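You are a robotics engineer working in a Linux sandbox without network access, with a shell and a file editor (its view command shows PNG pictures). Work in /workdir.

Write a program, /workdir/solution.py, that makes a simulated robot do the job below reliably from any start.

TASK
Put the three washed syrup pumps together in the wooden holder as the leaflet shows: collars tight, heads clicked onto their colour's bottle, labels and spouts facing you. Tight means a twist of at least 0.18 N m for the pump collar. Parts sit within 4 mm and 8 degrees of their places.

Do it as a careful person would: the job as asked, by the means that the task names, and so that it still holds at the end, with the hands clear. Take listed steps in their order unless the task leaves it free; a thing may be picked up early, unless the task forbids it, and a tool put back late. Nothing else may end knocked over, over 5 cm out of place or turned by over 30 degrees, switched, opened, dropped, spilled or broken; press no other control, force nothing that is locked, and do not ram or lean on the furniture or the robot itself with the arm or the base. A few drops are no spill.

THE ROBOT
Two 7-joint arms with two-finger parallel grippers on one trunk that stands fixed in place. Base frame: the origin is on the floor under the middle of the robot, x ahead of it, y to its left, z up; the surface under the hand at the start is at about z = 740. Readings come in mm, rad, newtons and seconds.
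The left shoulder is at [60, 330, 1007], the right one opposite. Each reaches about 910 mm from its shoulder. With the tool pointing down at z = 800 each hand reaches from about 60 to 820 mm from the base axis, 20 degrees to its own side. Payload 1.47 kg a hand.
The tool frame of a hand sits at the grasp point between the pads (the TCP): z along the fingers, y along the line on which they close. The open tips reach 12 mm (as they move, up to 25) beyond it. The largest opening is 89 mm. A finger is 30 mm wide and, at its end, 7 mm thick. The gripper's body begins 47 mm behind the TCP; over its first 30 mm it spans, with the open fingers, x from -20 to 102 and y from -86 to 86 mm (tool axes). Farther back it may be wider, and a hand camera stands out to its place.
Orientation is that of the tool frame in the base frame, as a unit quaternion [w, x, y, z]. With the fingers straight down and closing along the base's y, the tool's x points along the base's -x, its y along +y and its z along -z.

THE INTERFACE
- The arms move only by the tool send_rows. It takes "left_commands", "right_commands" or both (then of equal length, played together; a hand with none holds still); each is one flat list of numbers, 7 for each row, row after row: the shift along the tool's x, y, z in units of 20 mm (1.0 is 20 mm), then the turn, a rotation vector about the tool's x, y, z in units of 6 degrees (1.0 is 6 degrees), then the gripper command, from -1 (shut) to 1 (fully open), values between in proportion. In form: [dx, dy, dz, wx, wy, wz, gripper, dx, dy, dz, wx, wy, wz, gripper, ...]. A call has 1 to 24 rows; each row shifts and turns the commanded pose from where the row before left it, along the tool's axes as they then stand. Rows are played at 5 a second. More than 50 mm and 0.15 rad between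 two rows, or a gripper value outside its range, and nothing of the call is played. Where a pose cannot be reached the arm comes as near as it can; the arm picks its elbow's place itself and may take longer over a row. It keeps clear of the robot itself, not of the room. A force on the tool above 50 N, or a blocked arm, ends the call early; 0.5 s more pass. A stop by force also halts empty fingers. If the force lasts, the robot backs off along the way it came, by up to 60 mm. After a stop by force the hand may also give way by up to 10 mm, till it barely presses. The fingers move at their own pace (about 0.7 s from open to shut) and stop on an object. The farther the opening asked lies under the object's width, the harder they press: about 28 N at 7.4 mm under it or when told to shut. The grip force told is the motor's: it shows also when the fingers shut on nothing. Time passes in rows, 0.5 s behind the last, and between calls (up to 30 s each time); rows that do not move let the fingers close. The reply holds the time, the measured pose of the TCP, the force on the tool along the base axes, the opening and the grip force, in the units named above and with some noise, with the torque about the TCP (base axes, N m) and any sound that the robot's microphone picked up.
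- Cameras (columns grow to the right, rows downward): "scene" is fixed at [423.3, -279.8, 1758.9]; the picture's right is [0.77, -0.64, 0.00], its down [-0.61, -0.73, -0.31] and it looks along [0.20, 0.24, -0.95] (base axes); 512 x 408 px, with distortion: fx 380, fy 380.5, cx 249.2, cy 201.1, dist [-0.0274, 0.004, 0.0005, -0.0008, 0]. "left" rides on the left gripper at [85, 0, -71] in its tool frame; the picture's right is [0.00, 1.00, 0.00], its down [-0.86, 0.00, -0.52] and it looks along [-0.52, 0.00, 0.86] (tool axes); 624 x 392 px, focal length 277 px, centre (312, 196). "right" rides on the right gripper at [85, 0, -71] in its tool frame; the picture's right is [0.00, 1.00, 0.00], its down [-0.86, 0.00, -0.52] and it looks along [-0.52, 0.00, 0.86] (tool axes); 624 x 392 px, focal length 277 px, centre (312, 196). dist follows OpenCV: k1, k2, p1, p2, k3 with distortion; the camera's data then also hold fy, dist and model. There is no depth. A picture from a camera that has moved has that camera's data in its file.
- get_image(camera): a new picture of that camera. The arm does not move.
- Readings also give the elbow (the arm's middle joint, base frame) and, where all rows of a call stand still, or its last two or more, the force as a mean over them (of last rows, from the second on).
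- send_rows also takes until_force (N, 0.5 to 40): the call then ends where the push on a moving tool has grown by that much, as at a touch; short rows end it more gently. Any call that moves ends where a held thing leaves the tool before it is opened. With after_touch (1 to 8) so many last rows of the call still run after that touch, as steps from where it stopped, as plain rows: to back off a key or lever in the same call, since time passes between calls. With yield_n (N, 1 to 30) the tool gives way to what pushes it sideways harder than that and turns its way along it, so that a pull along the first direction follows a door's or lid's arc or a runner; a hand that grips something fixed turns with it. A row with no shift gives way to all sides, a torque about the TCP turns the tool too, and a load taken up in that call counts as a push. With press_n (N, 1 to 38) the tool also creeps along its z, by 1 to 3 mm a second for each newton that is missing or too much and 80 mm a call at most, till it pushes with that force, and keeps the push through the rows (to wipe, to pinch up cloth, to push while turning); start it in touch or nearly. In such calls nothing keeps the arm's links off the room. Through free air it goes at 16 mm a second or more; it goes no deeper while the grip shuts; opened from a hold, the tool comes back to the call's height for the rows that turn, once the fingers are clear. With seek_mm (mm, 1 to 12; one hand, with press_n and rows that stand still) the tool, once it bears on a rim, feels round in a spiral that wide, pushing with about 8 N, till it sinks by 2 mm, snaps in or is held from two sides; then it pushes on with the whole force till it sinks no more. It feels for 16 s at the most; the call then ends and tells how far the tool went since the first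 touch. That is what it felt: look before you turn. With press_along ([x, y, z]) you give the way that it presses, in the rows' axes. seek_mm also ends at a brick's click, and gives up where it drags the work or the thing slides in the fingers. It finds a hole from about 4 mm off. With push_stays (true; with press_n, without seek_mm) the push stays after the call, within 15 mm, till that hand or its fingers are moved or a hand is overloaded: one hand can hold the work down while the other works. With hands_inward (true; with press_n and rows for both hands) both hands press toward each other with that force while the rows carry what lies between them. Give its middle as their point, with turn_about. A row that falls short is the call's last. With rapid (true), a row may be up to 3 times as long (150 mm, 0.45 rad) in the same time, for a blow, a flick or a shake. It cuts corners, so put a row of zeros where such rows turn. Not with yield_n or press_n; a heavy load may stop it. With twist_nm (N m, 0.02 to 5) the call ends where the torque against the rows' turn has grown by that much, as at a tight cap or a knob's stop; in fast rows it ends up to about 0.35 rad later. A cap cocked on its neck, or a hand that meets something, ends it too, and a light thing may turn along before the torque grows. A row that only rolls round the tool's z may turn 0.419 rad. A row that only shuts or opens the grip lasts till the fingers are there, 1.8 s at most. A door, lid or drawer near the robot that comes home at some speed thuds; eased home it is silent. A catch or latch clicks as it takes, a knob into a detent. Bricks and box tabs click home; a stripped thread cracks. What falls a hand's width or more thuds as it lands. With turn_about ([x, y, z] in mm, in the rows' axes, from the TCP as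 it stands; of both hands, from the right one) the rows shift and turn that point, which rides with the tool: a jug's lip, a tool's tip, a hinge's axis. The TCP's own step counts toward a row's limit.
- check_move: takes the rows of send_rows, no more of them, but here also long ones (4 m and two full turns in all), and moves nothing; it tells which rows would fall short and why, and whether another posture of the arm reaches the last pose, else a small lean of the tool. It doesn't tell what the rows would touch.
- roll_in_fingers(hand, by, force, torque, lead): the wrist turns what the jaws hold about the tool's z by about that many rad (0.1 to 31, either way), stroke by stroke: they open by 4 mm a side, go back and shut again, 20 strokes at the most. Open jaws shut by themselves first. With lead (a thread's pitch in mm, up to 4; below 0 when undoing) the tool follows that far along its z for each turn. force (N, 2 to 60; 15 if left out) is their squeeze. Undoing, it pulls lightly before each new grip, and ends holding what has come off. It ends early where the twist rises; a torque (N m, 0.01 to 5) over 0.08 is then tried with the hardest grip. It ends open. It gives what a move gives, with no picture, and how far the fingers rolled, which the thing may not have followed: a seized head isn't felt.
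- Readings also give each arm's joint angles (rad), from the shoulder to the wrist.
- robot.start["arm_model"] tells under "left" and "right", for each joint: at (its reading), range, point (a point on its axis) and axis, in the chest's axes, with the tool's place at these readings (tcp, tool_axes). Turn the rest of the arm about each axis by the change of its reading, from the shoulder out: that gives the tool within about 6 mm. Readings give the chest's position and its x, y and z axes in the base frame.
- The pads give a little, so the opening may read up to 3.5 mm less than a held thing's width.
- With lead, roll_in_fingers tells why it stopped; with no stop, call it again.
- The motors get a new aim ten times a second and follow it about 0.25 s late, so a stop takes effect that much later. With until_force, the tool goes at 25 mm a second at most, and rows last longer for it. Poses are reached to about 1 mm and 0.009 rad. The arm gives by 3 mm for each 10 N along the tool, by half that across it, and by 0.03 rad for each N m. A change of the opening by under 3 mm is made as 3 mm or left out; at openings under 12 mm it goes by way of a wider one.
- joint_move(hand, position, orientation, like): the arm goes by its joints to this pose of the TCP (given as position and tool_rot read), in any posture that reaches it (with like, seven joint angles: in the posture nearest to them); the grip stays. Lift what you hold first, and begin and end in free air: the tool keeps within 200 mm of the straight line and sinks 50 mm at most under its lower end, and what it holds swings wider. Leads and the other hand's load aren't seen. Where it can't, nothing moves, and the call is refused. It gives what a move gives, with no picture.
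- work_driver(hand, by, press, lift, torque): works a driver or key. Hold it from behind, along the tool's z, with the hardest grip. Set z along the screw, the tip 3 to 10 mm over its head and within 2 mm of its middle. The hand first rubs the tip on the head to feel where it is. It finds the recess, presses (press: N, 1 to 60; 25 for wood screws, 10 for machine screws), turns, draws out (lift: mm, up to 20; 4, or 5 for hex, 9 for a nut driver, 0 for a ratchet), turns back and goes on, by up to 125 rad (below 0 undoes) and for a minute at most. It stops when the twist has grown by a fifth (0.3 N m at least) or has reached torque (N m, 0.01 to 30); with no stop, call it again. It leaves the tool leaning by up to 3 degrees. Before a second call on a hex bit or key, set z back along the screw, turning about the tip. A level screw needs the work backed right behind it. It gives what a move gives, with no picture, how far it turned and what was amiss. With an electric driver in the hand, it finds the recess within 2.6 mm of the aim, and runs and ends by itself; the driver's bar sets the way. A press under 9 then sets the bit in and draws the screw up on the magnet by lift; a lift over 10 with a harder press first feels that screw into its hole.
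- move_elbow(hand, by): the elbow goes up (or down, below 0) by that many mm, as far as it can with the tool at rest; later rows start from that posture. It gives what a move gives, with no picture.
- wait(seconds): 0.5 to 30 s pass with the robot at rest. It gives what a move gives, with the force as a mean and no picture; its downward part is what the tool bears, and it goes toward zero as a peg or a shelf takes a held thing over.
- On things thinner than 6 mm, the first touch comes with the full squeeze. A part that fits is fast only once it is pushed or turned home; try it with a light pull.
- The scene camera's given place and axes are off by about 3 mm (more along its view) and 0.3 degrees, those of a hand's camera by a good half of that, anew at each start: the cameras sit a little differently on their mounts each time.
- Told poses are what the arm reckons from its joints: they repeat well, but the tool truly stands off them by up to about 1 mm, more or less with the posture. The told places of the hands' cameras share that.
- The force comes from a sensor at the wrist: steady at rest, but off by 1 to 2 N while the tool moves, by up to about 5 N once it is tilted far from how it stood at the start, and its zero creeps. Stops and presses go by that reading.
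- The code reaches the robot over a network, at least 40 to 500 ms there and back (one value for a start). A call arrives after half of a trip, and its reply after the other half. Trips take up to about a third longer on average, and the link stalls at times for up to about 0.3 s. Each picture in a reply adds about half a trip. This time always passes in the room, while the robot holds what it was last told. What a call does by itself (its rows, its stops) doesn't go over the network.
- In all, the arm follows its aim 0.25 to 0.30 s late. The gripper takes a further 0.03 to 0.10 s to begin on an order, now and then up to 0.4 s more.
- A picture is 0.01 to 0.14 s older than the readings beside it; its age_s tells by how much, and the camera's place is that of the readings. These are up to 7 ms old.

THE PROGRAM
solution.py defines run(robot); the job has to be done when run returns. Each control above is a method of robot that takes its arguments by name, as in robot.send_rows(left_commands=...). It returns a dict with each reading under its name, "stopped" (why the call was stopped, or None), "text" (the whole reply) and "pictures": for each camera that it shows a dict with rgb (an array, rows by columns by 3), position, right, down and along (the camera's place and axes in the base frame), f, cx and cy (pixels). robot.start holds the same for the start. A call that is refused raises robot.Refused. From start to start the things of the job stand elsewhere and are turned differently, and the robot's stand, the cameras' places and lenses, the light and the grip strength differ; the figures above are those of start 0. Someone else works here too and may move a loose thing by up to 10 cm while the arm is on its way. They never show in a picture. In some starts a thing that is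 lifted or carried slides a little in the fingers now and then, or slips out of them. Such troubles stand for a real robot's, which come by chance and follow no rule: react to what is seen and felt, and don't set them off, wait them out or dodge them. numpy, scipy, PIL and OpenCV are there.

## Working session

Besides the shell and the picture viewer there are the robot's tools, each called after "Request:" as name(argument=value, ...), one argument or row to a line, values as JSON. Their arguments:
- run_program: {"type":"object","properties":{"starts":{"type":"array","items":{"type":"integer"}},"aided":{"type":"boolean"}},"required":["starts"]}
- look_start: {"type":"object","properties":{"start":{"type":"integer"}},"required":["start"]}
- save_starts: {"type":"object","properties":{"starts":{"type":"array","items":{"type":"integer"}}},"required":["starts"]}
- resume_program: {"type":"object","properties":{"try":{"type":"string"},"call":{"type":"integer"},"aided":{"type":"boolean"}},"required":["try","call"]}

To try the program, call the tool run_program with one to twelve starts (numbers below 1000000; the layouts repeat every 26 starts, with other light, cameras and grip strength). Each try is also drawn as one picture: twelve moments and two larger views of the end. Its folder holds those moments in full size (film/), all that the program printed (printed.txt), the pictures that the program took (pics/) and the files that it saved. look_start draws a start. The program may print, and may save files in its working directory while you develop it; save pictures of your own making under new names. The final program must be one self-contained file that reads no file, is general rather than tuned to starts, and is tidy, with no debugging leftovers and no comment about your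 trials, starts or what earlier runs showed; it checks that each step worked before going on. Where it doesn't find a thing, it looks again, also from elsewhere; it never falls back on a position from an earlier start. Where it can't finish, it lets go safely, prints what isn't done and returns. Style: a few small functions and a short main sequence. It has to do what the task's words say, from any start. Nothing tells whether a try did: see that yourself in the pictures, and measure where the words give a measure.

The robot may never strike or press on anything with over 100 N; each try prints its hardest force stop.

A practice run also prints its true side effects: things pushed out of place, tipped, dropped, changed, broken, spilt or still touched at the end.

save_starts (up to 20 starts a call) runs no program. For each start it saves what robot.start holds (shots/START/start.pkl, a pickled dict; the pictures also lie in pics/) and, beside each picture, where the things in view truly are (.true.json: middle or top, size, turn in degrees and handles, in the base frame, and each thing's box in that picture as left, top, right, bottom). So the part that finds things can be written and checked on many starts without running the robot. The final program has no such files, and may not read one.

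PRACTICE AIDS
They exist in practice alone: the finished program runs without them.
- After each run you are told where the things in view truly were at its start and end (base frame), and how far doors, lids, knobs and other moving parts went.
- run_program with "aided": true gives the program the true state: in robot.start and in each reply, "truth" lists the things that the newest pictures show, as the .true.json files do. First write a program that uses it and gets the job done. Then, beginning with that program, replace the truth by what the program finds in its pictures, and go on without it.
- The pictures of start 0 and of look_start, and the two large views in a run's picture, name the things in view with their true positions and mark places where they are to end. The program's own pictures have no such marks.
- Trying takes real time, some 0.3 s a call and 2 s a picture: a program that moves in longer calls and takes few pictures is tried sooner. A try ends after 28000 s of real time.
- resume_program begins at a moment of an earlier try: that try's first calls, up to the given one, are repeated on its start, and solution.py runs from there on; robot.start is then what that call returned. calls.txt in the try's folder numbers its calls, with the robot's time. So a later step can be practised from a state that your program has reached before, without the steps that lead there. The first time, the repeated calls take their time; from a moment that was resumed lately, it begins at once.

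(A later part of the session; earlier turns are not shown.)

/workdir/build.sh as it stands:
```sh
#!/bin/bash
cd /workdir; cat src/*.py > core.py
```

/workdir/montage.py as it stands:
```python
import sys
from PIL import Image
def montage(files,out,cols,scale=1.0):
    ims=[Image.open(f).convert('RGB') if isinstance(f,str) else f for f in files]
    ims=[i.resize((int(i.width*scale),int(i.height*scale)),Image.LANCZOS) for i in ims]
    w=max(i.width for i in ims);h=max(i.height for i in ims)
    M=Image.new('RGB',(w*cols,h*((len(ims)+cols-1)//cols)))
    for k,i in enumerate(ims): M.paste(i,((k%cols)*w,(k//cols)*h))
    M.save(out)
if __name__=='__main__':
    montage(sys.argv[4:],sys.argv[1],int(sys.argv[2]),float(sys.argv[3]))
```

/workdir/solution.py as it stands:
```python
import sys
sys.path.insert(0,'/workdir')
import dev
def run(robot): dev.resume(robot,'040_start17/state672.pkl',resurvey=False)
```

```bash
cd /workdir && cat src/h_task.py; cat dev.py res.sh ev.sh dr.sh sol_dev.py
```

```text
# ---------------------------------------------------------------- the steps of the leaflet

# For each part, the heights of its foot: level with what takes it, far enough in to be let go, and at best.
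DEPTHS = {kind: TABLE + np.array(heights) for kind, heights in {
    'bottle': (35.5, 22, 4), 'barrel': (130, 48, 21), 'piston': (139, 124, 112), 'collar': (149, 127, 123.5), 'head': (173, 170.5, 166)}.items()}
ROUND_COLLAR = 55  # the opening with which the fingers clear a collar
FEEL_ROUND = [(0, 0), (0, 0), (1.2, 0), (-1.2, 0), (0, 1.2), (0, -1.2), (1.6, 1.6), (-1.6, -1.6), (1.6, -1.6), (-1.6, 1.6)]
IN_PUMP = {'holder': (1, 1, 0, 0, 0, 0.3), 'bottle': (1, 1, 0.4, 0.3, 0.3, 1), 'barrel': (1.2, 1.2, 0.4, 0.5, 0.5, 0),
           'collar': (1.2, 1.2, 0.4, 0.5, 0.5, 0)}


def top_of(part):
    return apply(part.pose, (0, 0, HEIGHT[part.kind]))


def look_at_seat(bench, pose):
    """A view of a pump from a little behind the pose in which the hand is to work on it."""
    hand, back = bench.right, -frame(yaw=tool_angles(pose)[0])[:3, 0]
    high = bench.lifted(hand, at_height(pose, TABLE))
    steps = [step for step in (35, 20, 0) if step == 0 or reach_left('right', shifted(high, step * back)) > 3]
    bench.travel(hand, shifted(pose, steps[0] * back))
    return hand.look()


def centred_seat(bench, kind, colour):
    """A part's seat, on the axis of the topmost wide part of its pump."""
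    seat, wide = bench.seat(kind, colour), [part for part in bench.pumps[colour][:KINDS.index(kind)] if part.kind != 'piston']
    return shifted(seat, (top_of(wide[-1]) - seat[:3, 3]) * [1, 1, 0]) if wide else seat


def insert(bench, colour):
    """Brings the held part over its seat and feels it in."""
    hand, part, kind = bench.right, bench.right.part, bench.right.part.kind
    base = [thing for thing in [bench.holder, *bench.pumps[colour]] if thing.kind != 'piston'][-1]
    entry, inside, deepest = DEPTHS[kind]
    turn = frame(yaw=Site(Thing(kind, bench.seat(kind, colour)), bench.others(part)).best_turn(hand.grip)[1])
    for attempt, offset in enumerate(FEEL_ROUND):
        if attempt < 2:
            view = look_at_seat(bench, bench.seat(kind, colour) @ turn @ hand.grip.offset)
            bench.see_held(hand, view)
            bench.see_again(base, [view], IN_PUMP[base.kind])
        over = shifted(centred_seat(bench, kind, colour) @ turn, (*offset, 0))
        if attempt < 2:
            bench.travel(hand, over @ hand.grip.offset)
        hand.move(at_height(over, entry + (30 if kind == 'collar' else 12)) @ hand.grip.offset, within=0.4)
        if hand.feel(at_height(over, entry - 4) @ hand.grip.offset, step=4) < 2 or kind == 'head':
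            hand.feel(at_height(over, deepest) @ hand.grip.offset, force=7 if kind == 'head' else 3, step=3)
        if part.pose[2, 3] < inside:
            return
        hand.rise(entry + 8 - part.pose[2, 3])
    raise Trouble(f'the {kind} would not go in')


def tighten(bench, colour):
    """Screws the collar down to the torque. If that comes too soon, the collar is cocked, and it is undone again."""
    hand, axis, rolled = bench.right, centred_seat(bench, 'collar', colour)[:2, 3], 0
    hand.move(tool_frame((*axis, TABLE + 152), tool_angles(hand.pose)[0]), within=0.4)
    for _ in range(3):
        rolled += hand.roll(25, torque=0.27, lead=2.7)
        if 'rose to the torque' in hand.reply['text']:
            if rolled > 12:
                return
            break
    hand.roll(-min(rolled + 2, 25), torque=0.5, lead=-2.7)
    hand.open_to(ROUND_COLLAR)
    raise Trouble('the collar does not screw on')


def click_on(bench):
    hand = bench.right
    for _ in range(24):
        hand.play([shifted(hand.pose, UP * -2)])
        push = hand.reading('wrist_force')[2]
        if 'snap' in hand.reply['text']:
            return hand.rise(0.3 * push)
        if push > 44 or hand.part.pose[2, 3] < SEAT['head'] - 5:
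            break
    raise Trouble('the head does not click')


def inspect(bench, part, colour):
    """Checks that a part shows in its seat, from another side too if need be."""
    seat, hand = centred_seat(bench, part.kind, colour), bench.right
    ahead = outward('right', seat[:3, 3])
    part.pose = seat @ frame(yaw=yaw_of(part.pose) - yaw_of(seat))
    for pose in (hand.pose, tool_frame(seat[:3, 3], ahead + 60), tool_frame(seat[:3, 3], ahead - 60)):
        seen = Thing(part.kind, part.pose, part.colour)
        fit(seen, [look_at_seat(bench, pose)], bench.others(part), (0.8, 0.8, 3, 0.7, 0.7, 8 if part.kind == 'head' else 3))
        if seen.score > CONFIRMED and abs(seen.pose[2, 3] - seat[2, 3]) < 5:
            part.pose = at_height(seen.pose, seat[2, 3])
            return
    part.lost = True
    raise Trouble(f'the {part.kind} does not sit in its place')


def head_error(bench, colour):
    """How far a head is off its seat, as a share of the 4 mm and 8 degrees allowed."""
    off, middle = np.linalg.inv(bench.seat('head', colour)) @ bench.pumps[colour][-1].pose, (18, 0, 12)
    return max(np.linalg.norm(apply(off, middle) - middle) / 4, np.degrees(Rotation.from_matrix(off[:3, :3]).magnitude()) / 8)


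def measure_head(bench, colour):
    head, seat, views = bench.pumps[colour][-1], bench.seat('head', colour), []
    for yaw in (-90, 90):
        bench.right.asked = WIDE
        bench.travel(bench.right, tool_frame(apply(seat, (10, -yaw / 4, 0)), yaw))
        views.append(bench.right.look())
    for _ in range(2):
        fit(head, views, bench.others(head), (0.6, 0.6, 0.8, 3, 4, 8), pivot=shifted(seat, -20 * UP))
    if head.score < CONFIRMED:
        raise Trouble(f'the {colour} head does not show on its pump')
    return head_error(bench, colour)


def straighten(bench, colour):
    """Rights a head that leans on its piston or whose spout does not face the robot."""
    head, seat, hand = bench.pumps[colour][-1], bench.seat('head', colour), bench.right
    error = measure_head(bench, colour)
    for _ in range(3):
        if error > 0.5 and (grip := fitting_grip(head, seat, bench.others(head))):
            bench.take(head, grip)
            hand.part, head.pose = None, at_height(seat, head.pose[2, 3])
            hand.move(head.pose @ grip.offset, within=0.4)
            hand.let_go()
            error = measure_head(bench, colour)
    if error > 0.8:
        raise Trouble(f'the {colour} head stands crooked')


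def find_label(bench, bottle):
    """Looks at a bottle's faces in turn, as far as the right hand reaches them."""
    for yaw in yaw_of(bottle.pose) + np.arange(0, 360, 90):
        poses = [tool_frame((*bottle.pose[:2, 3], travel_height(bench.things) + 25), yaw + turn) for turn in (0, -20, 20)]
        if bottle.colour is None and (poses := [pose for pose in poses if reach_left('right', pose) > 0]):
            bench.right.asked = WIDE
            bench.travel(bench.right, poses[0])
            views = [bench.right.look()]
            bench.see_again(bottle, views)
            read_label(bottle, views, bench.others(bottle))


def before_fitting(bench, part):
    """The other things as they will stand when a part's turn comes."""
    step = KINDS.index(part.kind)
    coming = [Thing(kind, bench.seat(kind, colour)) for colour, pump in bench.pumps.items()
              for kind in KINDS[len(pump):step + (part.kind == 'head' and colour != part.colour)]]
    return [thing for thing in bench.others(part) if thing not in bench.loose(*KINDS[:step])] + coming


def relay(bench, part, seat):
    """Takes a part one step nearer to being fitted: to a free spot, and from hand to hand if it has fallen over."""
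    others, later, fallen = bench.others(part), before_fitting(bench, part), not is_upright(part.pose)
    grip, pose = plan_relay(part, seat, others, later)
    if not grip:
        return bench.drag(part)
    hand = bench.hands[grip.side]
    bench.take(part, grip)
    bench.lift(hand)
    if pose is None:
        bench.hand_over()
        if part.kind in TOP_HEAVY:
            return
        hand = bench.right
        pose = plan_standing(part, hand.grip, seat, others, later)[1]
    bench.set_down(hand, hand.origin if pose is None else pose)
    part.tried.clear()
    if fallen:
        bench.find_again(part)


def ease_of(part, others):
    """The cost of the best grip on a part. A fallen one may be in the way, and so ranks first."""
    site = Site(part, others)
    if is_upright(part.pose):
        return min((grip.cost for grip in site.carrying_grips()), default=np.inf)
    return min((grip.cost - 100 for grip in site.carrying_grips() + site.shifting_grips()), default=np.inf)


def clear_the_way(bench):
    """Carries off the small parts that the growing pumps would hem in."""
    for part in bench.loose('collar', 'head'):
        if distances(part.pose[None, :3, 3], blocks_of([bench.holder])).min() < 220:
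            if ease_of(part, bench.others(part)) + 15 < ease_of(part, before_fitting(bench, part)):
                relay(bench, part, bench.seat(part.kind, part.colour or 'red'))


def pick_up(bench, part):
    """Gets a part into the right hand, ready to be fitted, and tells the colour of the pump that it is for."""
    for _ in range(6):
        if part.kind == 'bottle' and is_upright(part.pose):
            find_label(bench, part)
        colour = part.colour or next(iter(bench.open_seats(part.kind)))
        seat = bench.seat(part.kind, colour)
        grip = fitting_grip(part, seat, bench.others(part))
        if grip and (part.colour or part.kind != 'bottle') and (grip.cost < HANDY or part.kind in TOP_HEAVY):
            bench.take(part, grip)
            bench.right.rise(30)
        else:
            relay(bench, part, seat)
        if bench.right.part:
            return colour
    raise Trouble(f'the {part.kind} does not come to hand')


def on_holder(bench, part):
    return distances(np.array([(*part.middle[:2], TABLE)]), blocks_of([bench.holder])).min() < 0


def dropped_in(bench, part):
    """The colour of the pump into which a barrel, piston or collar has dropped, or None."""
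    for colour, seat in bench.open_seats(part.kind).items() if part.kind in (*TOP_HEAVY, 'collar') else ():
        if is_upright(part.pose) and gap(part.pose, seat) < 6 and part.pose[2, 3] < seat[2, 3] + 14:
            return colour
    return None


def mount(bench, part):
    if not (colour := dropped_in(bench, part)):
        colour = pick_up(bench, part)
        insert(bench, colour)
        if part.kind == 'head':
            click_on(bench)
        bench.right.let_go()
    elif part.kind == 'collar':  # it may have caught the thread, so it is not lifted again
        bench.right.asked = ROUND_COLLAR
        bench.travel(bench.right, tool_frame(part.middle, 0))
    if part.kind == 'collar':
        tighten(bench, colour)
    if part.kind in ('collar', 'head'):  # it is fast now, whatever the pictures say
        bench.pumps[colour].append(part)
    inspect(bench, part, colour)
    if part not in bench.fitted():
        bench.pumps[colour].append(part)


def assemble(bench):
    while (step := min(len(pump) for pump in bench.pumps.values())) < len(KINDS):
        kind = KINDS[step]
        if kind == 'bottle':
            clear_the_way(bench)
        if kind == 'barrel' and not bench.earlier:
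            bench.remember()
        if not bench.loose(kind):
            raise Trouble(f'a {kind} is not to be seen')
        mount(bench, min(bench.loose(kind), key=lambda part: (not on_holder(bench, part), ease_of(part, bench.others(part)))))
    for colour in COLOURS:
        straighten(bench, colour)


def do_job(bench):
    if not bench.holder:
        for hand in bench.hands.values():
            hand.unwind(PARK[hand.side])
    bench.free_hands()
    bench.survey()
    assemble(bench)


def leave(bench):
    bench.free_hands()
    for hand in bench.hands.values():
        bench.cross(hand, PARK[hand.side])


def persist(task, bench, refusal, tries):
    """Begins a task anew after each setback, till there have been so many with no further part fitted."""
    setbacks = []
    while setbacks.count(len(bench.fitted())) < tries:
        try:
            return task(bench)
        except (Trouble, refusal) as trouble:
            print(f'Setback: {trouble}.')
            setbacks.append(len(bench.fitted()))


def report(bench):
    for colour, pump in bench.pumps.items():
        if len(pump) < len(KINDS):
            print(f'Not done: the {colour} pump lacks its {", ".join(KINDS[len(pump):])}.')
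        elif head_error(bench, colour) > 0.8:
            print(f'Not done: the {colour} head stands crooked.')


def run(robot):
    bench = Bench(robot)
    persist(do_job, bench, robot.Refused, tries=7)
    persist(leave, bench, robot.Refused, tries=3)
    report(bench)
"""Development wrapper: logs what core does."""
import sys,os,time,pickle,traceback,re
sys.path.insert(0,'/workdir')
import numpy as np,core
np.set_printoptions(precision=1,suppress=True,linewidth=200)
def install(robot):
    log=open('log.txt','w');state={'n':0,'clock':0,'k':0}
    def say(*a): print(f"[{state['n']} {state['clock']:.0f}s]",*a,file=log,flush=True)
    class R:
        start=robot.start;Refused=robot.Refused
        def __getattr__(s,name):
            f=getattr(robot,name)
            def call(**kw):
                r=f(**kw);state['n']+=1;state['clock']=r.get('clock',state['clock'])
                extra=[l for l in r['text'].split('\n') if l and not re.match(r'(left|right)[_ ](mean|position|tool_rot|wrist_force|torque|opening|gripper_force|joint|elbow)|chest|clock',l)]
                extra=[e for e in extra if not re.match('(left|right)_mean|send_rows|stops so far',e) and e.strip()]
                if name!='get_image' and (extra or r.get('stopped')): say('   !',str(r.get('stopped'))[:60] if 'changed by as much' not in str(r.get('stopped')) else 'touch',' | '.join(e[:160] for e in extra if not e.startswith('stopped')))
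                return r
            return call
    def short(x):
        if isinstance(x,core.Thing): return f'{x.kind}:{x.colour}@{x.pose[:3,3]}'
        if isinstance(x,core.Grip): return f'grip({x.side},w{x.width},o{x.opening},c{x.cost:.0f})'
        if isinstance(x,core.Hand): return x.side
        if isinstance(x,np.ndarray): return str(x[:3,3]) if x.shape==(4,4) else str(x)
        if isinstance(x,(str,int,float)): return str(x)
        return ''
    def trace(owner,name):
        f=getattr(owner,name,None)
        if f is None: return
        def g(*a,**k):
            say(name,*filter(None,map(short,a)))
            try: return f(*a,**k)
            except core.Trouble as e:
                if not getattr(e,'told',0): say('TROUBLE',e);e.told=1
                raise
        setattr(owner,name,g)
    for n in ('mount','relay','insert','tighten','click_on','inspect','straighten'): trace(core,n)
    for n in ('take','set_down','survey','hand_over','drag'): trace(core.Bench,n)
    match0=core.match_near
    def match_near(guess,views,known,**k):
        m,t=match0(guess,views,known,**k);close=sys._getframe(1).f_code.co_name=='examine'
        if close:
            state['k']+=1;say(f'  examine#{state["k"]}',t.kind,'guess',guess.middle,'->',t.middle,f'merit {m:.2f} edge {t.score:.2f} tilt {core.tilt_of(t.pose):.0f} views {len(views)}')
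            pickle.dump(dict(caller='examine',kind=t.kind,colour=t.colour,before=guess.pose,after=t.pose,score=t.score,spread=None,pivot=None,others=[(o.kind,o.pose) for o in known],views=[(v.n,v.side,v.camera,v.tool,v.opening) for v in views]),open(f'fit{state["k"]:03d}.pkl','wb'))
        else: state.setdefault('hints',[]).append(f'{m:.2f}@{t.middle.round()}')
        return m,t
    core.match_near=match_near
    search0=core.Bench.search
    def search(b,kind,colour,views):
        say('search',kind,colour);state['hints']=[]
        pickle.dump((kind,colour,b.things,b.last_seen,[(v.n,v.side,v.camera,v.tool,v.opening) for v in views],[((v.n,v.side,v.camera,v.tool,v.opening),g) for v,g in b.earlier]),open(f'search{state["n"]}.pkl','wb'))
        search0(b,kind,colour,views);say('  hints',' '.join(sorted(state['hints'])[::-1][:5]))
    core.Bench.search=search
    post0=core.Hand.swing_to
    def swing_to(h,pose,**k):
        r=post0(h,pose,**k);say('  posture' if r else '  REFUSED',h.side,pose[:3,3],np.array(h.reading('joint angles')));return r
    core.Hand.swing_to=swing_to
    rng=np.random.default_rng(int(robot.start['pictures']['scene']['rgb'].astype(int).sum())%100000) if robot.start.get('pictures',{}).get('scene') else np.random.default_rng(1)
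    import json;todo=json.load(open('/workdir/inject.json'))
    if todo and isinstance(todo[0],list): todo=todo[rng.integers(len(todo))]
    stop=[k[1:] for k in todo if k[0]=='!']
    if stop:
        mount1=core.mount
        def stopping(b,p):
            if p.kind==stop[0]: raise SystemError('stop')
            mount1(b,p)
        core.mount=stopping
    rise0=core.Hand.rise
    def rise(h,by):
        rise0(h,by)
        if by==30: state['lifted']=h.part and h.part.kind in todo and rng.random()<0.8 and int(rng.integers(1,17 if h.part.kind in core.TOP_HEAVY else 32))
    core.Hand.rise=rise
    def keep(bench):
        pickle.dump((bench.things,bench.holder,bench.pumps,{s:h.mount_error for s,h in bench.hands.items()},{s:h.asked for s,h in bench.hands.items()},bench.last_seen,[((v.n,v.side,v.camera,v.tool,v.opening),g) for v,g in bench.earlier]),open(f'state{state["n"]}.pkl','wb'))
    drag0=core.Bench.drag
    def drag(b,p):
        state['drags']=state.get('drags',0)+1
        if state['drags']>4: raise SystemError('drags')
        drag0(b,p)
    core.Bench.drag=drag
    mount0=core.mount;survey00=core.Bench.survey
    def mount(bench,part): keep(bench);mount0(bench,part)
    def survey(bench): keep(bench);survey00(bench)
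    core.mount=mount;core.Bench.survey=survey
    find0=core.find
    def find(kind,*a):
        t=find0(kind,*a);say('  find',kind,*([short(t),f'{t.score:.2f} tilt {core.tilt_of(t.pose):.0f} yaw {core.yaw_of(t.pose):.0f}'] if t else ['NONE']));return t
    core.find=find
    fit0=core.fit
    def fit(thing,views,others,spread,pivot=None,**k):
        p0=thing.pose.copy();r=fit0(thing,views,others,spread,pivot,**k);caller=sys._getframe(1).f_code.co_name
        if caller=='confirm': caller=sys._getframe(2).f_code.co_name;caller=sys._getframe(3).f_code.co_name if caller=='see_again' else caller
        if caller not in('find','match_near'):
            B=np.eye(3) if pivot is None else pivot[:3,:3];c=(0,0,core.HEIGHT.get(thing.kind,0))
            d=B.T@(core.apply(thing.pose,c)-core.apply(p0,c));rv=B.T@core.Rotation.from_matrix(thing.pose[:3,:3]@p0[:3,:3].T).as_rotvec(degrees=True)
            state['k']+=1
            say(f'  fit#{state["k"]} {caller} {thing.kind} {thing.score:.2f} top',core.apply(thing.pose,c),'d',d,'r',rv,f'tilt {core.tilt_of(thing.pose):.1f} yaw {core.yaw_of(thing.pose):.0f}',*(['cam',r[:3,3]] if k else []))
            pickle.dump(dict(caller=caller,kind=thing.kind,colour=thing.colour,before=p0,after=thing.pose,score=thing.score,spread=spread,pivot=pivot,others=[(o.kind,o.pose) for o in others],views=[(v.n,v.side,v.camera,v.tool,v.opening) for v in views]),open(f'fit{state["k"]:03d}.pkl','wb'))
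        return r
    core.fit=fit
    look0=core.Hand.look
    def look(h):
        v=look0(h);v.n=state['n'];v.side=h.side;v.opening=h.reading('opening');return v
    core.Hand.look=look
    feel0=core.Hand.feel
    def feel(h,pose,*a,**k):
        r=feel0(h,pose,*a,**k);say('  feel',pose[:3,3],'err',h.pose[:3,3]-pose[:3,3],'F',np.array(h.reading('wrist_force')),'op',h.reading('opening'),core.tool_angles(h.pose).round());return r
    core.Hand.feel=feel
    open0=core.Hand.open_to
    def open_to(h,o):
        open0(h,o);say('  open',round(o,1),'->',h.reading('opening'),h.pose[:3,3],'F',np.array(h.reading('wrist_force')))
    core.Hand.open_to=open_to
    play0=core.Hand.play
    def play(h,poses,**k):
        if not any(x for x in (h.part,)) and k: state['lifted']=False
        if state.get('lifted') and h.part and not k and state['lifted']>=len(poses): state['lifted']-=len(poses)-1
        elif state.get('lifted') and h.part and not k and len(poses)>1 and h.part.kind in todo:
            n=min(len(poses)-1,state['lifted'],22);state['lifted']=False;todo.remove(h.part.kind);part=h.part
            steps=[np.linalg.inv(a)@c for a,c in zip([h.pose]+poses,poses[:n+2])]
            rows=[[*s[:3,3]/20,*core.Rotation.from_matrix(s[:3,:3]).as_rotvec(degrees=True)/6,-1 if j<n else 2*(h.grip.width+8)/89-1] for j,s in enumerate(steps)]
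            h.robot.send_rows(**{h.side+'_commands':np.ravel(rows).tolist()});say('INJECT drop',part.kind,(poses[n]@np.linalg.inv(h.grip.offset))[:3,3])
            h.reply=h.robot.send_rows(**{h.side+'_commands':[0,0,0,0,0,0,-1]});h.follow_part()
        r=play0(h,poses,**k)
        if h.wound_up: say('  wound',h.side,np.array(h.reading('joint angles')))
        if sys._getframe(1).f_code.co_name in ('click_on','stroke'): say('  press',h.pose[:3,3],'F',np.array(h.reading('wrist_force')))
        return r
    core.Hand.play=play
    return R(),say
def resume(robot,path,then=None,resurvey=False):
    r,say=install(robot);init0=core.Bench.__init__;survey0=core.Bench.survey;posture0=core.Hand.unwind
    def init(b,robot):
        init0(b,robot);b.things,b.holder,b.pumps,errors,asked,b.last_seen,earlier=pickle.load(open('/workdir/runs/'+path,'rb'))
        import show
        b.earlier=list(zip(show.views_of('/workdir/runs/'+path.split('/')[0],[e[0] for e in earlier]),[e[1] for e in earlier]))
        for (v,_),e in zip(b.earlier,earlier): v.n,v.side,_,_,v.opening=e[0]
        for s,h in b.hands.items(): h.mount_error,h.asked=errors[s],asked[s]
    def survey(b):
        core.Bench.survey=survey0;core.Hand.unwind=posture0
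        if resurvey: survey0(b)
    core.Bench.__init__=init;core.Bench.survey=survey;core.Hand.unwind=lambda *a:0
    try:
        if then: b=core.Bench(r);survey(b);then(b,say)
        else: core.run(r)
    except Exception as e:
        say(traceback.format_exc());print('EXC',repr(e))
def run(robot):
    r,say=install(robot);t0=time.time()
    try: core.run(r)
    except SystemError: pass
    except Exception as e:
        say(traceback.format_exc());print('EXC',repr(e))
    say('END real',round(time.time()-t0))
#!/bin/bash
# res.sh RUN N RESURVEY STOPKIND
cat > /workdir/solution.py <<F
import sys
sys.path.insert(0,'/workdir')
import dev
def run(robot): dev.resume(robot,'$1/state$2.pkl',resurvey=${3:-False})
F
if [ -n "$4" ]; then echo "[\"!$4\"]" > /workdir/inject.json; else echo '[]' > /workdir/inject.json; fi
#!/bin/bash
# ev.sh RUN : the events from each trouble till the next mount that went well
for d in /workdir/runs/$1*; do echo "== ${d##*/}"; grep -E 'INJECT|TROUBLE|s\] (mount|relay|take|drag|set_down|hand_over|search|insert|inspect)|examine#|Traceback|Error|  wound|  posture' $d/log.txt | awk '/INJECT|TROUBLE|Traceback/{f=1} /s\] inspect/{if(f)print "   ok";f=0} f&&!/s\] (mount|relay|insert)/' | sed -E 's/^\[([0-9]+) [0-9]+s\] +/\1 /;s/guess \[[^]]*\] -> //;s/\.[0-9]([] ])/\1/g;s/ +/ /g;s/:None//;s/ views .//' | cut -c1-${2:-110} | head -${3:-60}; done
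#!/bin/bash
for r in "$@"; do for d in /workdir/runs/$r*; do echo == ${d##*/}; grep -vE 'match_from|wound|posture' $d/log.txt | awk '/s\] drag/{f=1} /examine#|TROUBLE|s\] (take|inspect|hand_over)|Error/{print;f=0;next} f&&/drag|press|feel.* op [0-9]\.|!/' | sed -E 's/^\[([0-9]+) [0-9]+s\] +/\1 /;s/ +/ /g;s/:None//' | cut -c1-130 | head -${N:-30}; done; done
import sys
sys.path.insert(0,'/workdir')
from dev import run
```

```bash
cd /workdir && ./build.sh && cp core.py solution.py && rm -rf src_v46 && cp -r src src_v46 && wc solution.py && ls runs | tail -5
```

```text
 1737 10943 87990 solution.py
042_start17
043_start13
044_start17
045_start13
046_start17
```

Request:
run_program(
  starts=[500,501],
)

```text
start 500: the program ran to its end; ended at 1364 s after 579 calls; force stops 0; side effects: none; picture: runs/047_start500/film.png
truly, at the start (base frame, mm): vanilla pump bottle middle [454.0, -14.0, 803.0], turned 93.0 degrees; pump barrel middle [719.0, -117.0, 816.0], turned -53.0 degrees; pump piston middle [487.0, -225.0, 776.0], turned -91.0 degrees; cherry pump bottle middle [730.0, 139.0, 803.0], turned -44.0 degrees; pump barrel middle [750.0, -157.0, 816.0], turned -53.0 degrees; pump piston middle [486.0, -275.0, 776.0], turned -91.0 degrees; mint pump bottle middle [601.0, 381.0, 803.0], turned -101.0 degrees; pump barrel middle [780.0, -197.0, 816.0], turned -53.0 degrees; pump piston middle [486.0, -325.0, 776.0], turned -91.0 degrees; pump collar middle [814.0, 156.0, 753.0], turned 140.0 degrees; yellow pump head middle [483.0, 158.0, 752.0], turned 18.0 degrees; pump collar middle [711.0, 51.0, 753.0], turned 175.0 degrees; red pump head middle [740.0, 339.0, 752.0], turned 101.0 degrees; pump collar middle [805.0, 42.0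, 753.0], turned -25.0 degrees; green pump head middle [765.0, 270.0, 752.0], turned -12.0 degrees; peg board middle [580.0, 230.0, 756.0], turned -90.0 degrees
truly, at the end (base frame, mm): vanilla pump bottle middle [600.0, 41.0, 807.0], turned -89.0 degrees; cherry pump bottle middle [601.0, -49.0, 807.0], turned -90.0 degrees; mint pump bottle middle [600.0, -139.0, 807.0], turned -89.0 degrees; pump collar middle [601.0, -49.0, 868.0], turned 91.0 degrees; yellow pump head middle [582.0, 41.0, 913.0], turned -91.0 degrees; pump collar middle [600.0, 41.0, 868.0], turned 149.0 degrees; red pump head middle [583.0, -49.0, 914.0], turned -90.0 degrees; pump collar middle [600.0, -139.0, 868.0], turned -53.0 degrees; green pump head middle [582.0, -139.0, 913.0], turned -91.0 degrees; piston holder middle [486.0, -275.0, 752.0], turned -91.0 degrees

start 501: the program ran to its end; ended at 1328 s after 627 calls; force stops 0; side effects: none; picture: runs/047_start501/film.png
truly, at the start (base frame, mm): vanilla pump bottle middle [794.0, 278.0, 803.0], turned -60.0 degrees; pump barrel middle [692.0, -184.0, 816.0], turned -72.0 degrees; pump piston middle [562.0, -342.0, 776.0], turned -102.0 degrees; cherry pump bottle middle [576.0, 333.0, 803.0], turned 8.0 degrees; pump barrel middle [708.0, -231.0, 816.0], turned -72.0 degrees; pump piston middle [551.0, -391.0, 776.0], turned -102.0 degrees; mint pump bottle middle [436.0, 62.0, 803.0], turned -162.0 degrees; pump barrel middle [723.0, -279.0, 816.0], turned -72.0 degrees; pump piston middle [541.0, -440.0, 776.0], turned -102.0 degrees; pump collar middle [612.0, 226.0, 753.0], turned -166.0 degrees; yellow pump head middle [461.0, 274.0, 752.0], turned -125.0 degrees; pump collar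 middle [753.0, -100.0, 753.0], turned 168.0 degrees; red pump head middle [436.0, 163.0, 752.0], turned -157.0 degrees; pump collar middle [617.0, -70.0, 753.0], turned 73.0 degrees; green pump head middle [685.0, 103.0, 752.0], turned 113.0 degrees; peg board middle [513.0, 186.0, 756.0], turned -93.0 degrees
truly, at the end (base frame, mm): vanilla pump bottle middle [550.0, -10.0, 807.0], turned -89.0 degrees; cherry pump bottle middle [550.0, -99.0, 807.0], turned -89.0 degrees; mint pump bottle middle [550.0, -190.0, 807.0], turned -89.0 degrees; pump collar middle [550.0, -10.0, 868.0], turned 153.0 degrees; yellow pump head middle [532.0, -9.0, 915.0], turned -91.0 degrees; pump collar middle [550.0, -190.0, 868.0], turned 56.0 degrees; red pump head middle [532.0, -99.0, 913.0], turned -90.0 degrees; pump collar middle [550.0, -99.0, 868.0], turned 124.0 degrees; green pump head middle [532.0, -190.0, 914.0], turned -89.0 degrees; piston holder middle [551.0, -391.0, 752.0], turned -102.0 degrees
Setback: the left hand was stopped: stopped in row 2 (left hand): the arm was blocked; the commanded pose is now the measured one.
```

```bash
cd /workdir/runs/047_start501 && ls && cat printed.txt && grep -n -i -B8 -A6 'block' calls.txt | cut -c1-250 | head -50; head -5 calls.txt | cut -c1-300
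```

```text
calls.txt
film
film.png
pics
printed.txt
solution.py
Setback: the left hand was stopped: stopped in row 2 (left hand): the arm was blocked; the commanded pose is now the measured one.
1 3.7 s joint_move
2 7.4 s joint_move
3 9.9 s send_rows
4 10.1 s get_image
5 12.4 s send_rows
```

View /workdir/runs/047_start501/film.png

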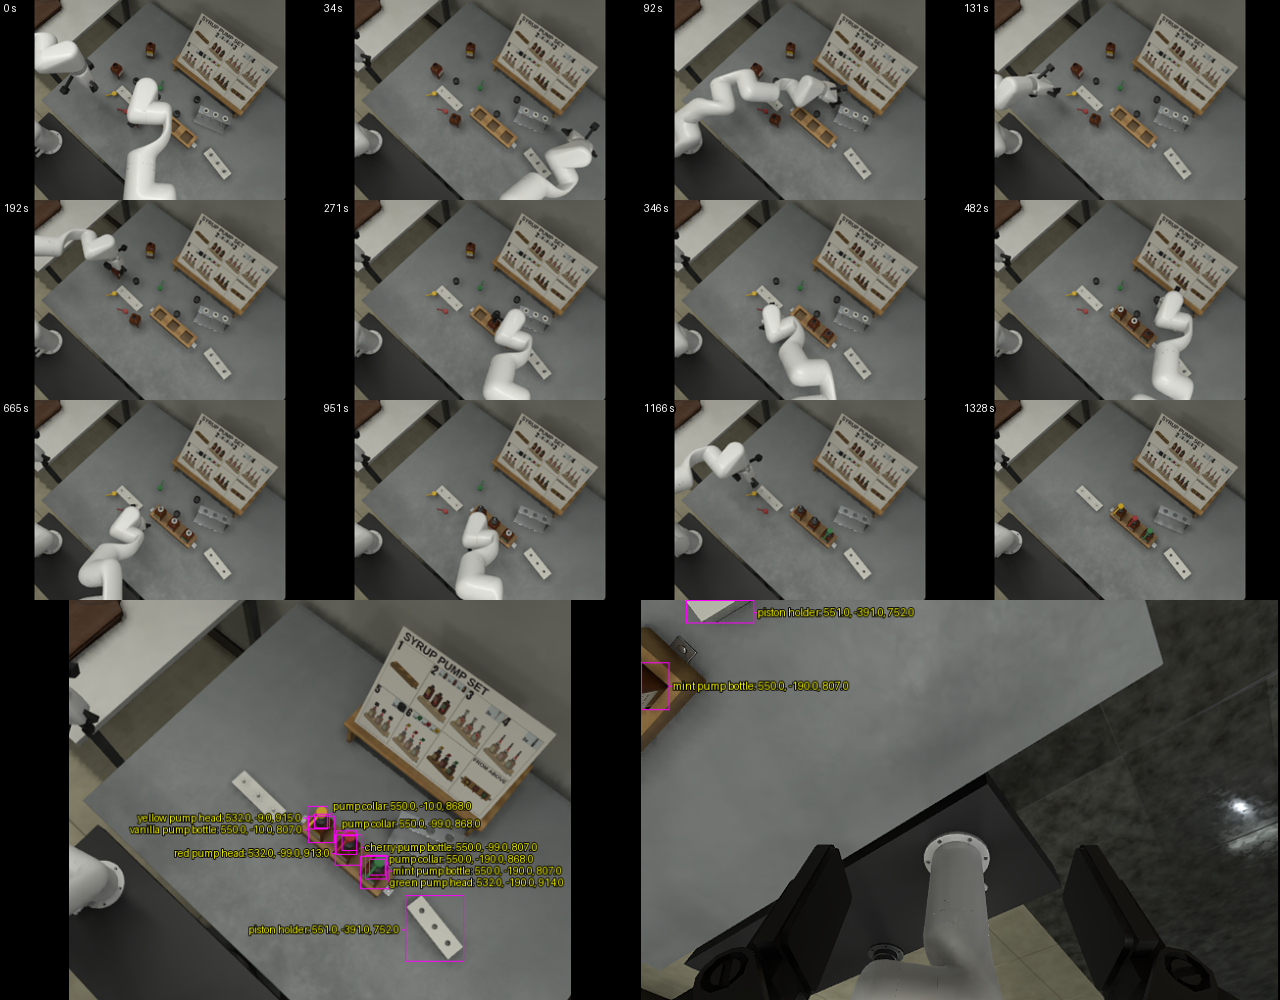

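```bash
cd /workdir && cp sol_dev.py solution.py && echo '["!barrel"]' > inject.json && sed -n 55,100p runs/047_start501/calls.txt | tr '\n' ';'
```

```text
55 112.4 s get_image;56 113.8 s send_rows;57 115.0 s send_rows;58 116.2 s send_rows;59 117.3 s send_rows;60 122.9 s send_rows;61 125.2 s send_rows;62 126.3 s send_rows;63 130.9 s send_rows;64 132.0 s send_rows;65 132.2 s get_image;66 134.5 s send_rows;67 134.7 s get_image;68 137.6 s send_rows;69 137.8 s get_image;70 140.4 s send_rows;71 140.7 s get_image;72 142.7 s send_rows;73 142.9 s get_image;74 146.0 s send_rows;75 146.3 s get_image;76 150.0 s send_rows;77 152.4 s send_rows;78 153.5 s send_rows;79 153.7 s get_image;80 156.2 s send_rows;81 156.4 s get_image;82 158.7 s send_rows;83 158.9 s get_image;84 161.6 s send_rows;85 161.8 s get_image;86 163.9 s send_rows;87 164.1 s get_image;88 166.6 s send_rows;89 166.9 s get_image;90 179.2 s send_rows;91 182.9 s send_rows;92 183.1 s get_image;93 184.5 s send_rows;94 184.7 s get_image;95 186.9 s send_rows;96 188.0 s send_rows;97 191.6 s send_rows;98 193.3 s send_rows;99 194.6 s send_rows;100 198.0 s send_rows;
```

Request:
run_program(
  starts=[501],
)

```text
start 501: the program ran to its end; ended at 431 s after 242 calls; force stops 0; side effects: none; picture: runs/048_start501/film.png
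truly, at the start (base frame, mm): vanilla pump bottle middle [794.0, 278.0, 803.0], turned -60.0 degrees; pump barrel middle [692.0, -184.0, 816.0], turned -72.0 degrees; pump piston middle [562.0, -342.0, 776.0], turned -102.0 degrees; cherry pump bottle middle [576.0, 333.0, 803.0], turned 8.0 degrees; pump barrel middle [708.0, -231.0, 816.0], turned -72.0 degrees; pump piston middle [551.0, -391.0, 776.0], turned -102.0 degrees; mint pump bottle middle [436.0, 62.0, 803.0], turned -162.0 degrees; pump barrel middle [723.0, -279.0, 816.0], turned -72.0 degrees; pump piston middle [541.0, -440.0, 776.0], turned -102.0 degrees; pump collar middle [612.0, 226.0, 753.0], turned -166.0 degrees; yellow pump head middle [461.0, 274.0, 752.0], turned -125.0 degrees; pump collar middle [753.0, -100.0, 753.0], turned 168.0 degrees; red pump head middle [436.0, 163.0, 752.0], turned -157.0 degrees; pump collar middle [617.0, -70.0, 753.0], turned 73.0 degrees; green pump head middle [685.0, 103.0, 752.0], turned 113.0 degrees; peg board middle [513.0, 186.0, 756.0], turned -93.0 degrees
truly, at the end (base frame, mm): vanilla pump bottle middle [551.0, -10.0, 807.0], turned -90.0 degrees; pump barrel middle [692.0, -184.0, 816.0], turned -72.0 degrees; pump piston middle [562.0, -342.0, 776.0], turned -102.0 degrees; cherry pump bottle middle [550.0, -100.0, 807.0], turned -89.0 degrees; pump barrel middle [708.0, -231.0, 816.0], turned -72.0 degrees; pump piston middle [551.0, -391.0, 776.0], turned -102.0 degrees; mint pump bottle middle [551.0, -190.0, 807.0], turned -90.0 degrees; pump barrel middle [723.0, -279.0, 816.0], turned -72.0 degrees; pump piston middle [541.0, -440.0, 776.0], turned -102.0 degrees; pump collar middle [612.0, 226.0, 753.0], turned -166.0 degrees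; yellow pump head middle [461.0, 274.0, 752.0], turned -125.0 degrees; pump collar middle [753.0, -100.0, 753.0], turned 168.0 degrees; red pump head middle [436.0, 163.0, 752.0], turned -157.0 degrees; pump collar middle [617.0, -70.0, 753.0], turned 73.0 degrees; green pump head middle [685.0, 103.0, 752.0], turned 113.0 degrees; piston holder middle [551.0, -391.0, 752.0], turned -102.0 degrees
Setback: the left hand was stopped: stopped in row 2 (left hand): the arm was blocked; the commanded pose is now the measured one.
```

```bash
cd /workdir/runs/048_start501 && grep -B22 -A6 TROUBLE log.txt | cut -c1-220; ls film
```

```text
[35 59s]   find bottle bottle:None@[792.2 279.  739.8] 0.79 tilt 0 yaw 31
[35 59s]   find rack rack:None@[ 550.4 -390.3  740. ] 0.89 tilt 0 yaw 78
[35 59s]   find board board:None@[511.8 186.  740. ] 0.79 tilt 0 yaw 87
[35 59s]   find piston piston:None@[ 539.9 -439.   744. ] 0.79 tilt 0 yaw 78
[35 59s]   find piston piston:None@[ 550.1 -390.3  744. ] 0.78 tilt 0 yaw 78
[35 59s]   find piston piston:None@[ 560.4 -341.7  744. ] 0.77 tilt 0 yaw 78
[35 59s]   find collar collar:None@[751.9 -99.9 740. ] 0.91 tilt 0 yaw -1
[35 59s]   find collar collar:None@[610.2 226.5 739.7] 0.91 tilt 0 yaw -1
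[35 59s]   find collar collar:None@[615.6 -69.5 739.8] 0.91 tilt 0 yaw -1
[35 59s]   find head head:yellow@[473.9 264.1 740.1] 0.89 tilt 0 yaw 145
[35 59s]   find head head:red@[441.3 146.4 739.2] 0.93 tilt 0 yaw 113
[35 59s]   find head head:green@[666.3  96.6 740. ] 0.88 tilt 1 yaw 23
[35 59s] relay collar:None@[751.9 -99.9 740. ] [548.6 -99.6 854.5]
[35 59s] take collar:None@[751.9 -99.9 740. ] grip(left,w35.5,o55.5,c12)
[39 90s]   fit#3 take collar 0.92 top [753.2 -99.1 767.2] d [1.3 0.8 0.1] r [0. 0. 0.] tilt 0.0 yaw -1
[41 92s]   fit#4 take collar 0.94 top [753.3 -99.3 767.4] d [ 0.1 -0.1  0.3] r [0. 0. 0.] tilt 0.0 yaw -1
[41 92s]   fit#5 take collar 0.96 top [753.3 -99.2 767.6] d [-0.   0.   0.2] r [0. 0. 0.] tilt 0.0 yaw -1
[46 99s]   feel [750.1 -95.9 771.3] err [ 0.4 -0.7  0.3] F [-0.6  1.2 -0.7] op 55.9 [-46.  40.   0.]
[47 101s]   open 0 -> 36.1 [750.5 -96.5 771.6] F [-0.7  1.3 -0.9]
[48 102s] set_down left [405.  -99.6 740. ]
[50 106s]   fit#6 see_held collar 0.29 top [405.7 -96.7 922.5] d [-0.   0.6 -1.7] r [-0. -0. -0.] tilt 0.5 yaw -6
[53 110s]    ! stopped in row 2 (left hand): the arm was blocked; the comma 
[53 110s] TROUBLE the left hand was stopped: stopped in row 2 (left hand): the arm was blocked; the commanded pose is now the measured one
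[53 110s] set_down left [753.3 -99.2 740.6]
[56 115s]   fit#7 see_held collar 0.93 top [753.9 -99.3 924. ] d [ 0.2  1.1 -0.2] r [-0.  -0.1 -0.1] tilt 0.1 yaw -1
[60 126s]   feel [749.7 -97.  767.8] err [0.3 0.2 3.8] F [-0.6  1.2  1.4] op 36.1 [-46.  40.   0.]
[61 127s]   open 55.5 -> 55.9 [749.2 -96.2 768.5] F [-0.6  0.7 -0.7]
[61 127s] survey
[86 164s]   fit#8 survey barrel 0.93 top [ 706.4 -230.5  878.4] d [ 0.   0.1 -0. ] r [ 0.  0. -0.] tilt 0.1 yaw -1
00_0s.png
01_18s.png
02_39s.png
03_83s.png
04_107s.png
05_132s.png
06_172s.png
07_208s.png
08_260s.png
09_313s.png
10_389s.png
11_431s.png
```

View /workdir/runs/048_start501/film/04_107s.png

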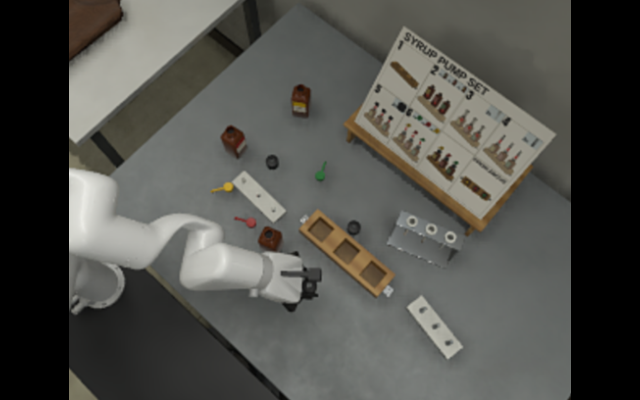

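```bash
cd /workdir/runs/048_start501 && sed -n 46,58p calls.txt; ls pics | sed -n 20,40p | tr '\n' ' '; cat ../../show.py | head -40
```

```text
46 98.8 s send_rows
47 100.7 s send_rows
48 102.0 s send_rows
49 105.5 s send_rows
50 105.7 s get_image
51 107.2 s send_rows
52 108.3 s send_rows
53 110.0 s send_rows
54 113.6 s send_rows
55 115.4 s send_rows
56 115.6 s get_image
57 116.9 s send_rows
58 118.0 s send_rows
022_right.png 024_right.json 024_right.png 027_right.json 027_right.png 029_right.json 029_right.png 032_right.json 032_right.png 034_right.json 034_right.png 037_right.json 037_right.png 039_right.json 039_right.png 042_right.json 042_right.png 044_right.json 044_right.png 050_left.json 050_left.png import sys,glob,pickle
from ds import *
from core import *
import montage
import json,functools
@functools.cache
def index(d):
    files=sorted(glob.glob(f'{d}/pics/*.png'),key=lambda x:int(x.split('/')[-1].split('_')[0]))
    return [(f,json.load(open(f[:-4]+'.json'))) for f in files if 'scene' not in f]
def views_of(d,rows):
    V=[];I=index(d);calls=[l.split() for l in open(f'{d}/calls.txt') if l[0].isdigit()];last=int(open(f'{d}/log.txt').read().strip().split('\n[')[-1].split()[0])
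    for n,side,cam,tool,op in rows:
        guess=len(I)-1-sum('get_image' in l for l in calls[len(calls)-last+n:]);want=apply(tool,(84.6,0,-70.6))
        k=min(range(len(I)),key=lambda k:np.linalg.norm(np.array(I[k][1]['position'])-want)+50*np.linalg.norm(np.array(I[k][1]['right'])-tool[:3,1])+0.5*abs(k-guess))
        v=View(geo.load(I[k][0]),tool,op,np.eye(4));v.camera=cam;V.append(v)
    return V
def rundir(run): return sorted(glob.glob(f'/workdir/runs/{run}*'))[-1] if '/' not in run else run
def load(run,k):
    d=rundir(run);f=pickle.load(open(f'{d}/fit{k:03d}.pkl','rb'))
    return f,views_of(d,f['views']),[Thing(k,p) for k,p in f['others']]
if __name__=='__main__':
    ims=[]
    for a in sys.argv[1:]:
        if '_' in a: run=a;continue
        f,V,O=load(run,int(a.rstrip('brwa')));t=Thing(f['kind'],f['before' if 'b' in a else 'after'],None,f['score'])
        if 'r' in a: t.pose=f['before'];fit(t,V,O,f['spread'],f['pivot'])
        for v in (V[-4:] if 'a' in a else V[-1:]): ims.append(overlay(v,t,O,**(dict(size=300,zoom=1) if 'w' in a else {})) or Image.new('RGB',(300,300)))
    montage.montage(ims,'/workdir/v/a.png',min(4,len(ims)))
```

```bash
cd /workdir/runs && cat 03[0-9]*/log.txt 04[0-9]*/log.txt 2>/dev/null | grep TROUBLE | sed -E 's/^\[[^]]*\] TROUBLE //; s/[0-9]+/N/g' | cut -c1-90 | sort | uniq -c | sort -rn; grep -l wound 03*/log.txt 04*/log.txt | wc -l; ls -d 03* 04* | wc -l; grep -h -B3 -E 'TROUBLE.*(fell short|stopped)' 03[3-9]*/log.txt 04*/log.txt | cut -c1-150 | head -70
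```

```text
     38 the barrel slipped out of the fingers
     32 the piston slipped out of the fingers
     22 there is no way to take the piston
     15 the bottle slipped out of the fingers
     13 there is no way to take the barrel
     12 the collar slipped out of the fingers
      7 there is no way to take the head
      6 there is no way to take the collar
      6 the head slipped out of the fingers
      5 the piston is not where it was put
      5 the barrel is not where it was
      4 the barrel does not come to hand
      3 the head is not where it was
      2 the fingers met something on their way to the barrel
      2 the collar is not where it was
      1 the piston is not where it was
      1 the piston does not come to hand
      1 the left hand was stopped: stopped in row N (left hand): the arm was blocked; the commande
      1 the left hand fell short by N mm
      1 the fingers met something on their way to the head
      1 the bottle is not where it was
      1 the barrel is not where it was put
36
53
[45 95s]   open 0 -> 36.0 [749.7 -98.  772.3] F [-0.4  0.4  1.5]
[46 96s] set_down left [ 405.  -100.1  740. ]
[48 99s]   fit#6 see_held collar 0.87 top [405.6 -98.6 924.2] d [-0.6  0.8  0.1] r [ 0.  -0.5 -0.1] tilt 0.9 yaw -6
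[52 104s] TROUBLE the left hand fell short by 12 mm
--
[48 102s] set_down left [405.  -99.6 740. ]
[50 106s]   fit#6 see_held collar 0.29 top [405.7 -96.7 922.5] d [-0.   0.6 -1.7] r [-0. -0. -0.] tilt 0.5 yaw -6
[53 110s]    ! stopped in row 2 (left hand): the arm was blocked; the comma 
[53 110s] TROUBLE the left hand was stopped: stopped in row 2 (left hand): the arm was blocked; the commanded pose is now the measured one
```

```bash
cd /workdir && N=42 ./dr.sh 045; cat t_drag.py
```

```text
== 045_start13
0 drag piston@[ 501.5 -178.6 747.5]
5 fit#1 drag piston 0.50 top [ 507.2 -242.2 745.1] d [-3.4 -0.2 0. ] r [-0. -0. 1.3] tilt 92.2 yaw 90
10 ! touch 
10 feel [ 481.3 -188.8 765.6] err [ 0.2 -1.1 5.1] F [-0.3 0.5 0.7] op 0.0 [-179. -15. 0.]
11 press [ 482. -190.1 770.5] F [-1.9 2. 6.4]
12 press [ 479.7 -178.5 767. ] F [-0.8 -0.4 3.9]
13 press [ 477.6 -168.6 766.9] F [-0.5 -2.9 5.6]
14 press [ 476.7 -155.9 767. ] F [-0.5 -2.4 5.4]
15 press [ 474.6 -143.8 766.9] F [-0.3 -2.8 6. ]
16 press [ 473.2 -133.3 767.1] F [-0.5 -2.9 6. ]
17 press [ 471.5 -121.4 767.1] F [ 0. -2.5 7.4]
18 press [ 470.4 -109.7 767.1] F [-0.2 -3. 6.1]
19 press [468.1 -97.6 766.9] F [-0.4 -2.4 5. ]
20 press [466.7 -88. 767. ] F [-1.2 -2.9 6. ]
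21 press [465.3 -75.5 766.8] F [-0.3 -3. 5.9]
22 press [463.3 -64.4 767.1] F [ 0.3 -2.9 6.2]
23 press [461.4 -51.5 766.9] F [-0.1 -2.3 5.4]
24 press [460.2 -40.4 766.9] F [ 0.2 -2.4 5.5]
25 press [458.9 -30.1 766.9] F [ 0. -2.6 5.3]
26 press [456.6 -18. 767.1] F [-0.5 -3.3 5.9]
27 press [454.6 -6. 767. ] F [-0.5 -2.2 4.7]
41 examine#78 piston guess [475.1 -26.7 746.3] -> [511.4 27.8 742.2] merit 0.34 edge 0.65 tilt 87 views 4
41 TROUBLE the piston is not where it was put
83 examine#433 piston guess [ 506.1 -209.4 746.3] -> [ 505.7 -209.1 746.1] merit 0.55 edge 0.71 tilt 93 views 7
83 drag piston@[ 506.2 -177.1 747.9]
88 fit#434 drag piston 0.56 top [ 504.1 -241.3 744.7] d [-1. -0.3 0. ] r [-0.1 -0. 3.5] tilt 92.8 yaw -162
96 ! touch 
96 feel [ 485. -192.2 763.8] err [0.4 1.9 7.2] F [-0.2 0. 1.3] op 0.0 [-177. -15. 25.]
97 press [ 485.4 -190.7 770.9] F [-0.8 2.1 5.1]
98 press [ 485.3 -201. 771.3] F [-1.1 3. 6.5]
99 press [ 484.9 -212.9 771.1] F [0.2 2.4 5. ]
100 press [ 485.3 -224.4 771.1] F [-0.6 2.4 6.6]
101 press [ 484.3 -235.9 771. ] F [-0.5 2.6 6.3]
102 press [ 484.1 -246.8 771.4] F [-0.2 1.9 5.8]
103 press [ 484.6 -258.5 771.4] F [-0.1 2.4 5.7]
104 press [ 484.3 -269.4 771.3] F [0.1 2.7 5.9]
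105 press [ 483.5 -281.1 771. ] F [0.2 2.4 5.9]
106 press [ 484.1 -292.2 770.9] F [-0.3 2.5 5.9]
107 press [ 483.3 -303.3 771.1] F [-0.3 2.8 6.1]
108 press [ 482.8 -315.6 771.1] F [-0.6 2.5 6.3]
109 press [ 483.9 -325.9 771.3] F [-0.6 2.8 6.3]
110 press [ 482.7 -337.8 771. ] F [0. 2.8 6.4]
import pickle,glob,core,time,sys
from core import *
from t_plan3 import draw,cases,montage,Image
np.set_printoptions(precision=0,suppress=True,linewidth=200)
def real():
    for s in (13,14,17,18,23):
        f=max(glob.glob(f'runs/040_start{s}/state*.pkl'),key=lambda f:int(f.split('state')[1][:-4]))
        things,holder,pumps,*_=pickle.load(open(f,'rb'))
        yield f.split('/',1)[1],things,[t for t in things if t.kind in TOP_HEAVY and not is_upright(t.pose)][0]
    things,*_=pickle.load(open('runs/033_start414/state425.pkl','rb'));yield 414,things,[t for t in things if t.kind=='collar' and t.pose[0,3]>800][0]
def synth(kind):
    for s,b,t in cases(kind,52):
        site=Site(t,b.others(t))
        if not site.shifting_grips() and not (kind not in TOP_HEAVY and site.carrying_grips()): yield s,b.things,t
n=ok=plan=0
for name,things,t in (real() if sys.argv[1]=='real' else synth(sys.argv[1])):
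    O=[o for o in things if o is not t];t0=time.time();n+=1
    try:
        side,pose,shift=plan_dragging(t,O);dt=time.time()-t0;m=Thing(t.kind,shifted(t.pose,shift));site=Site(m,O);g=site.shifting_grips() if not is_upright(t.pose) else site.carrying_grips();plan+=1;ok+=bool(g)
        if sys.argv[1]=='real': print(name,t.kind,t.middle,t.pose[:3,2]*10,side,pose[:3,3],tool_angles(pose),shift,'grips then',len(g),f'{dt:.1f}s')
    except Trouble as e: print(name,t.kind,t.middle,'NONE',len(drag_shifts(t,O)))
print(sys.argv[1],n,'cases',plan,'planned',ok,'then grip')
```

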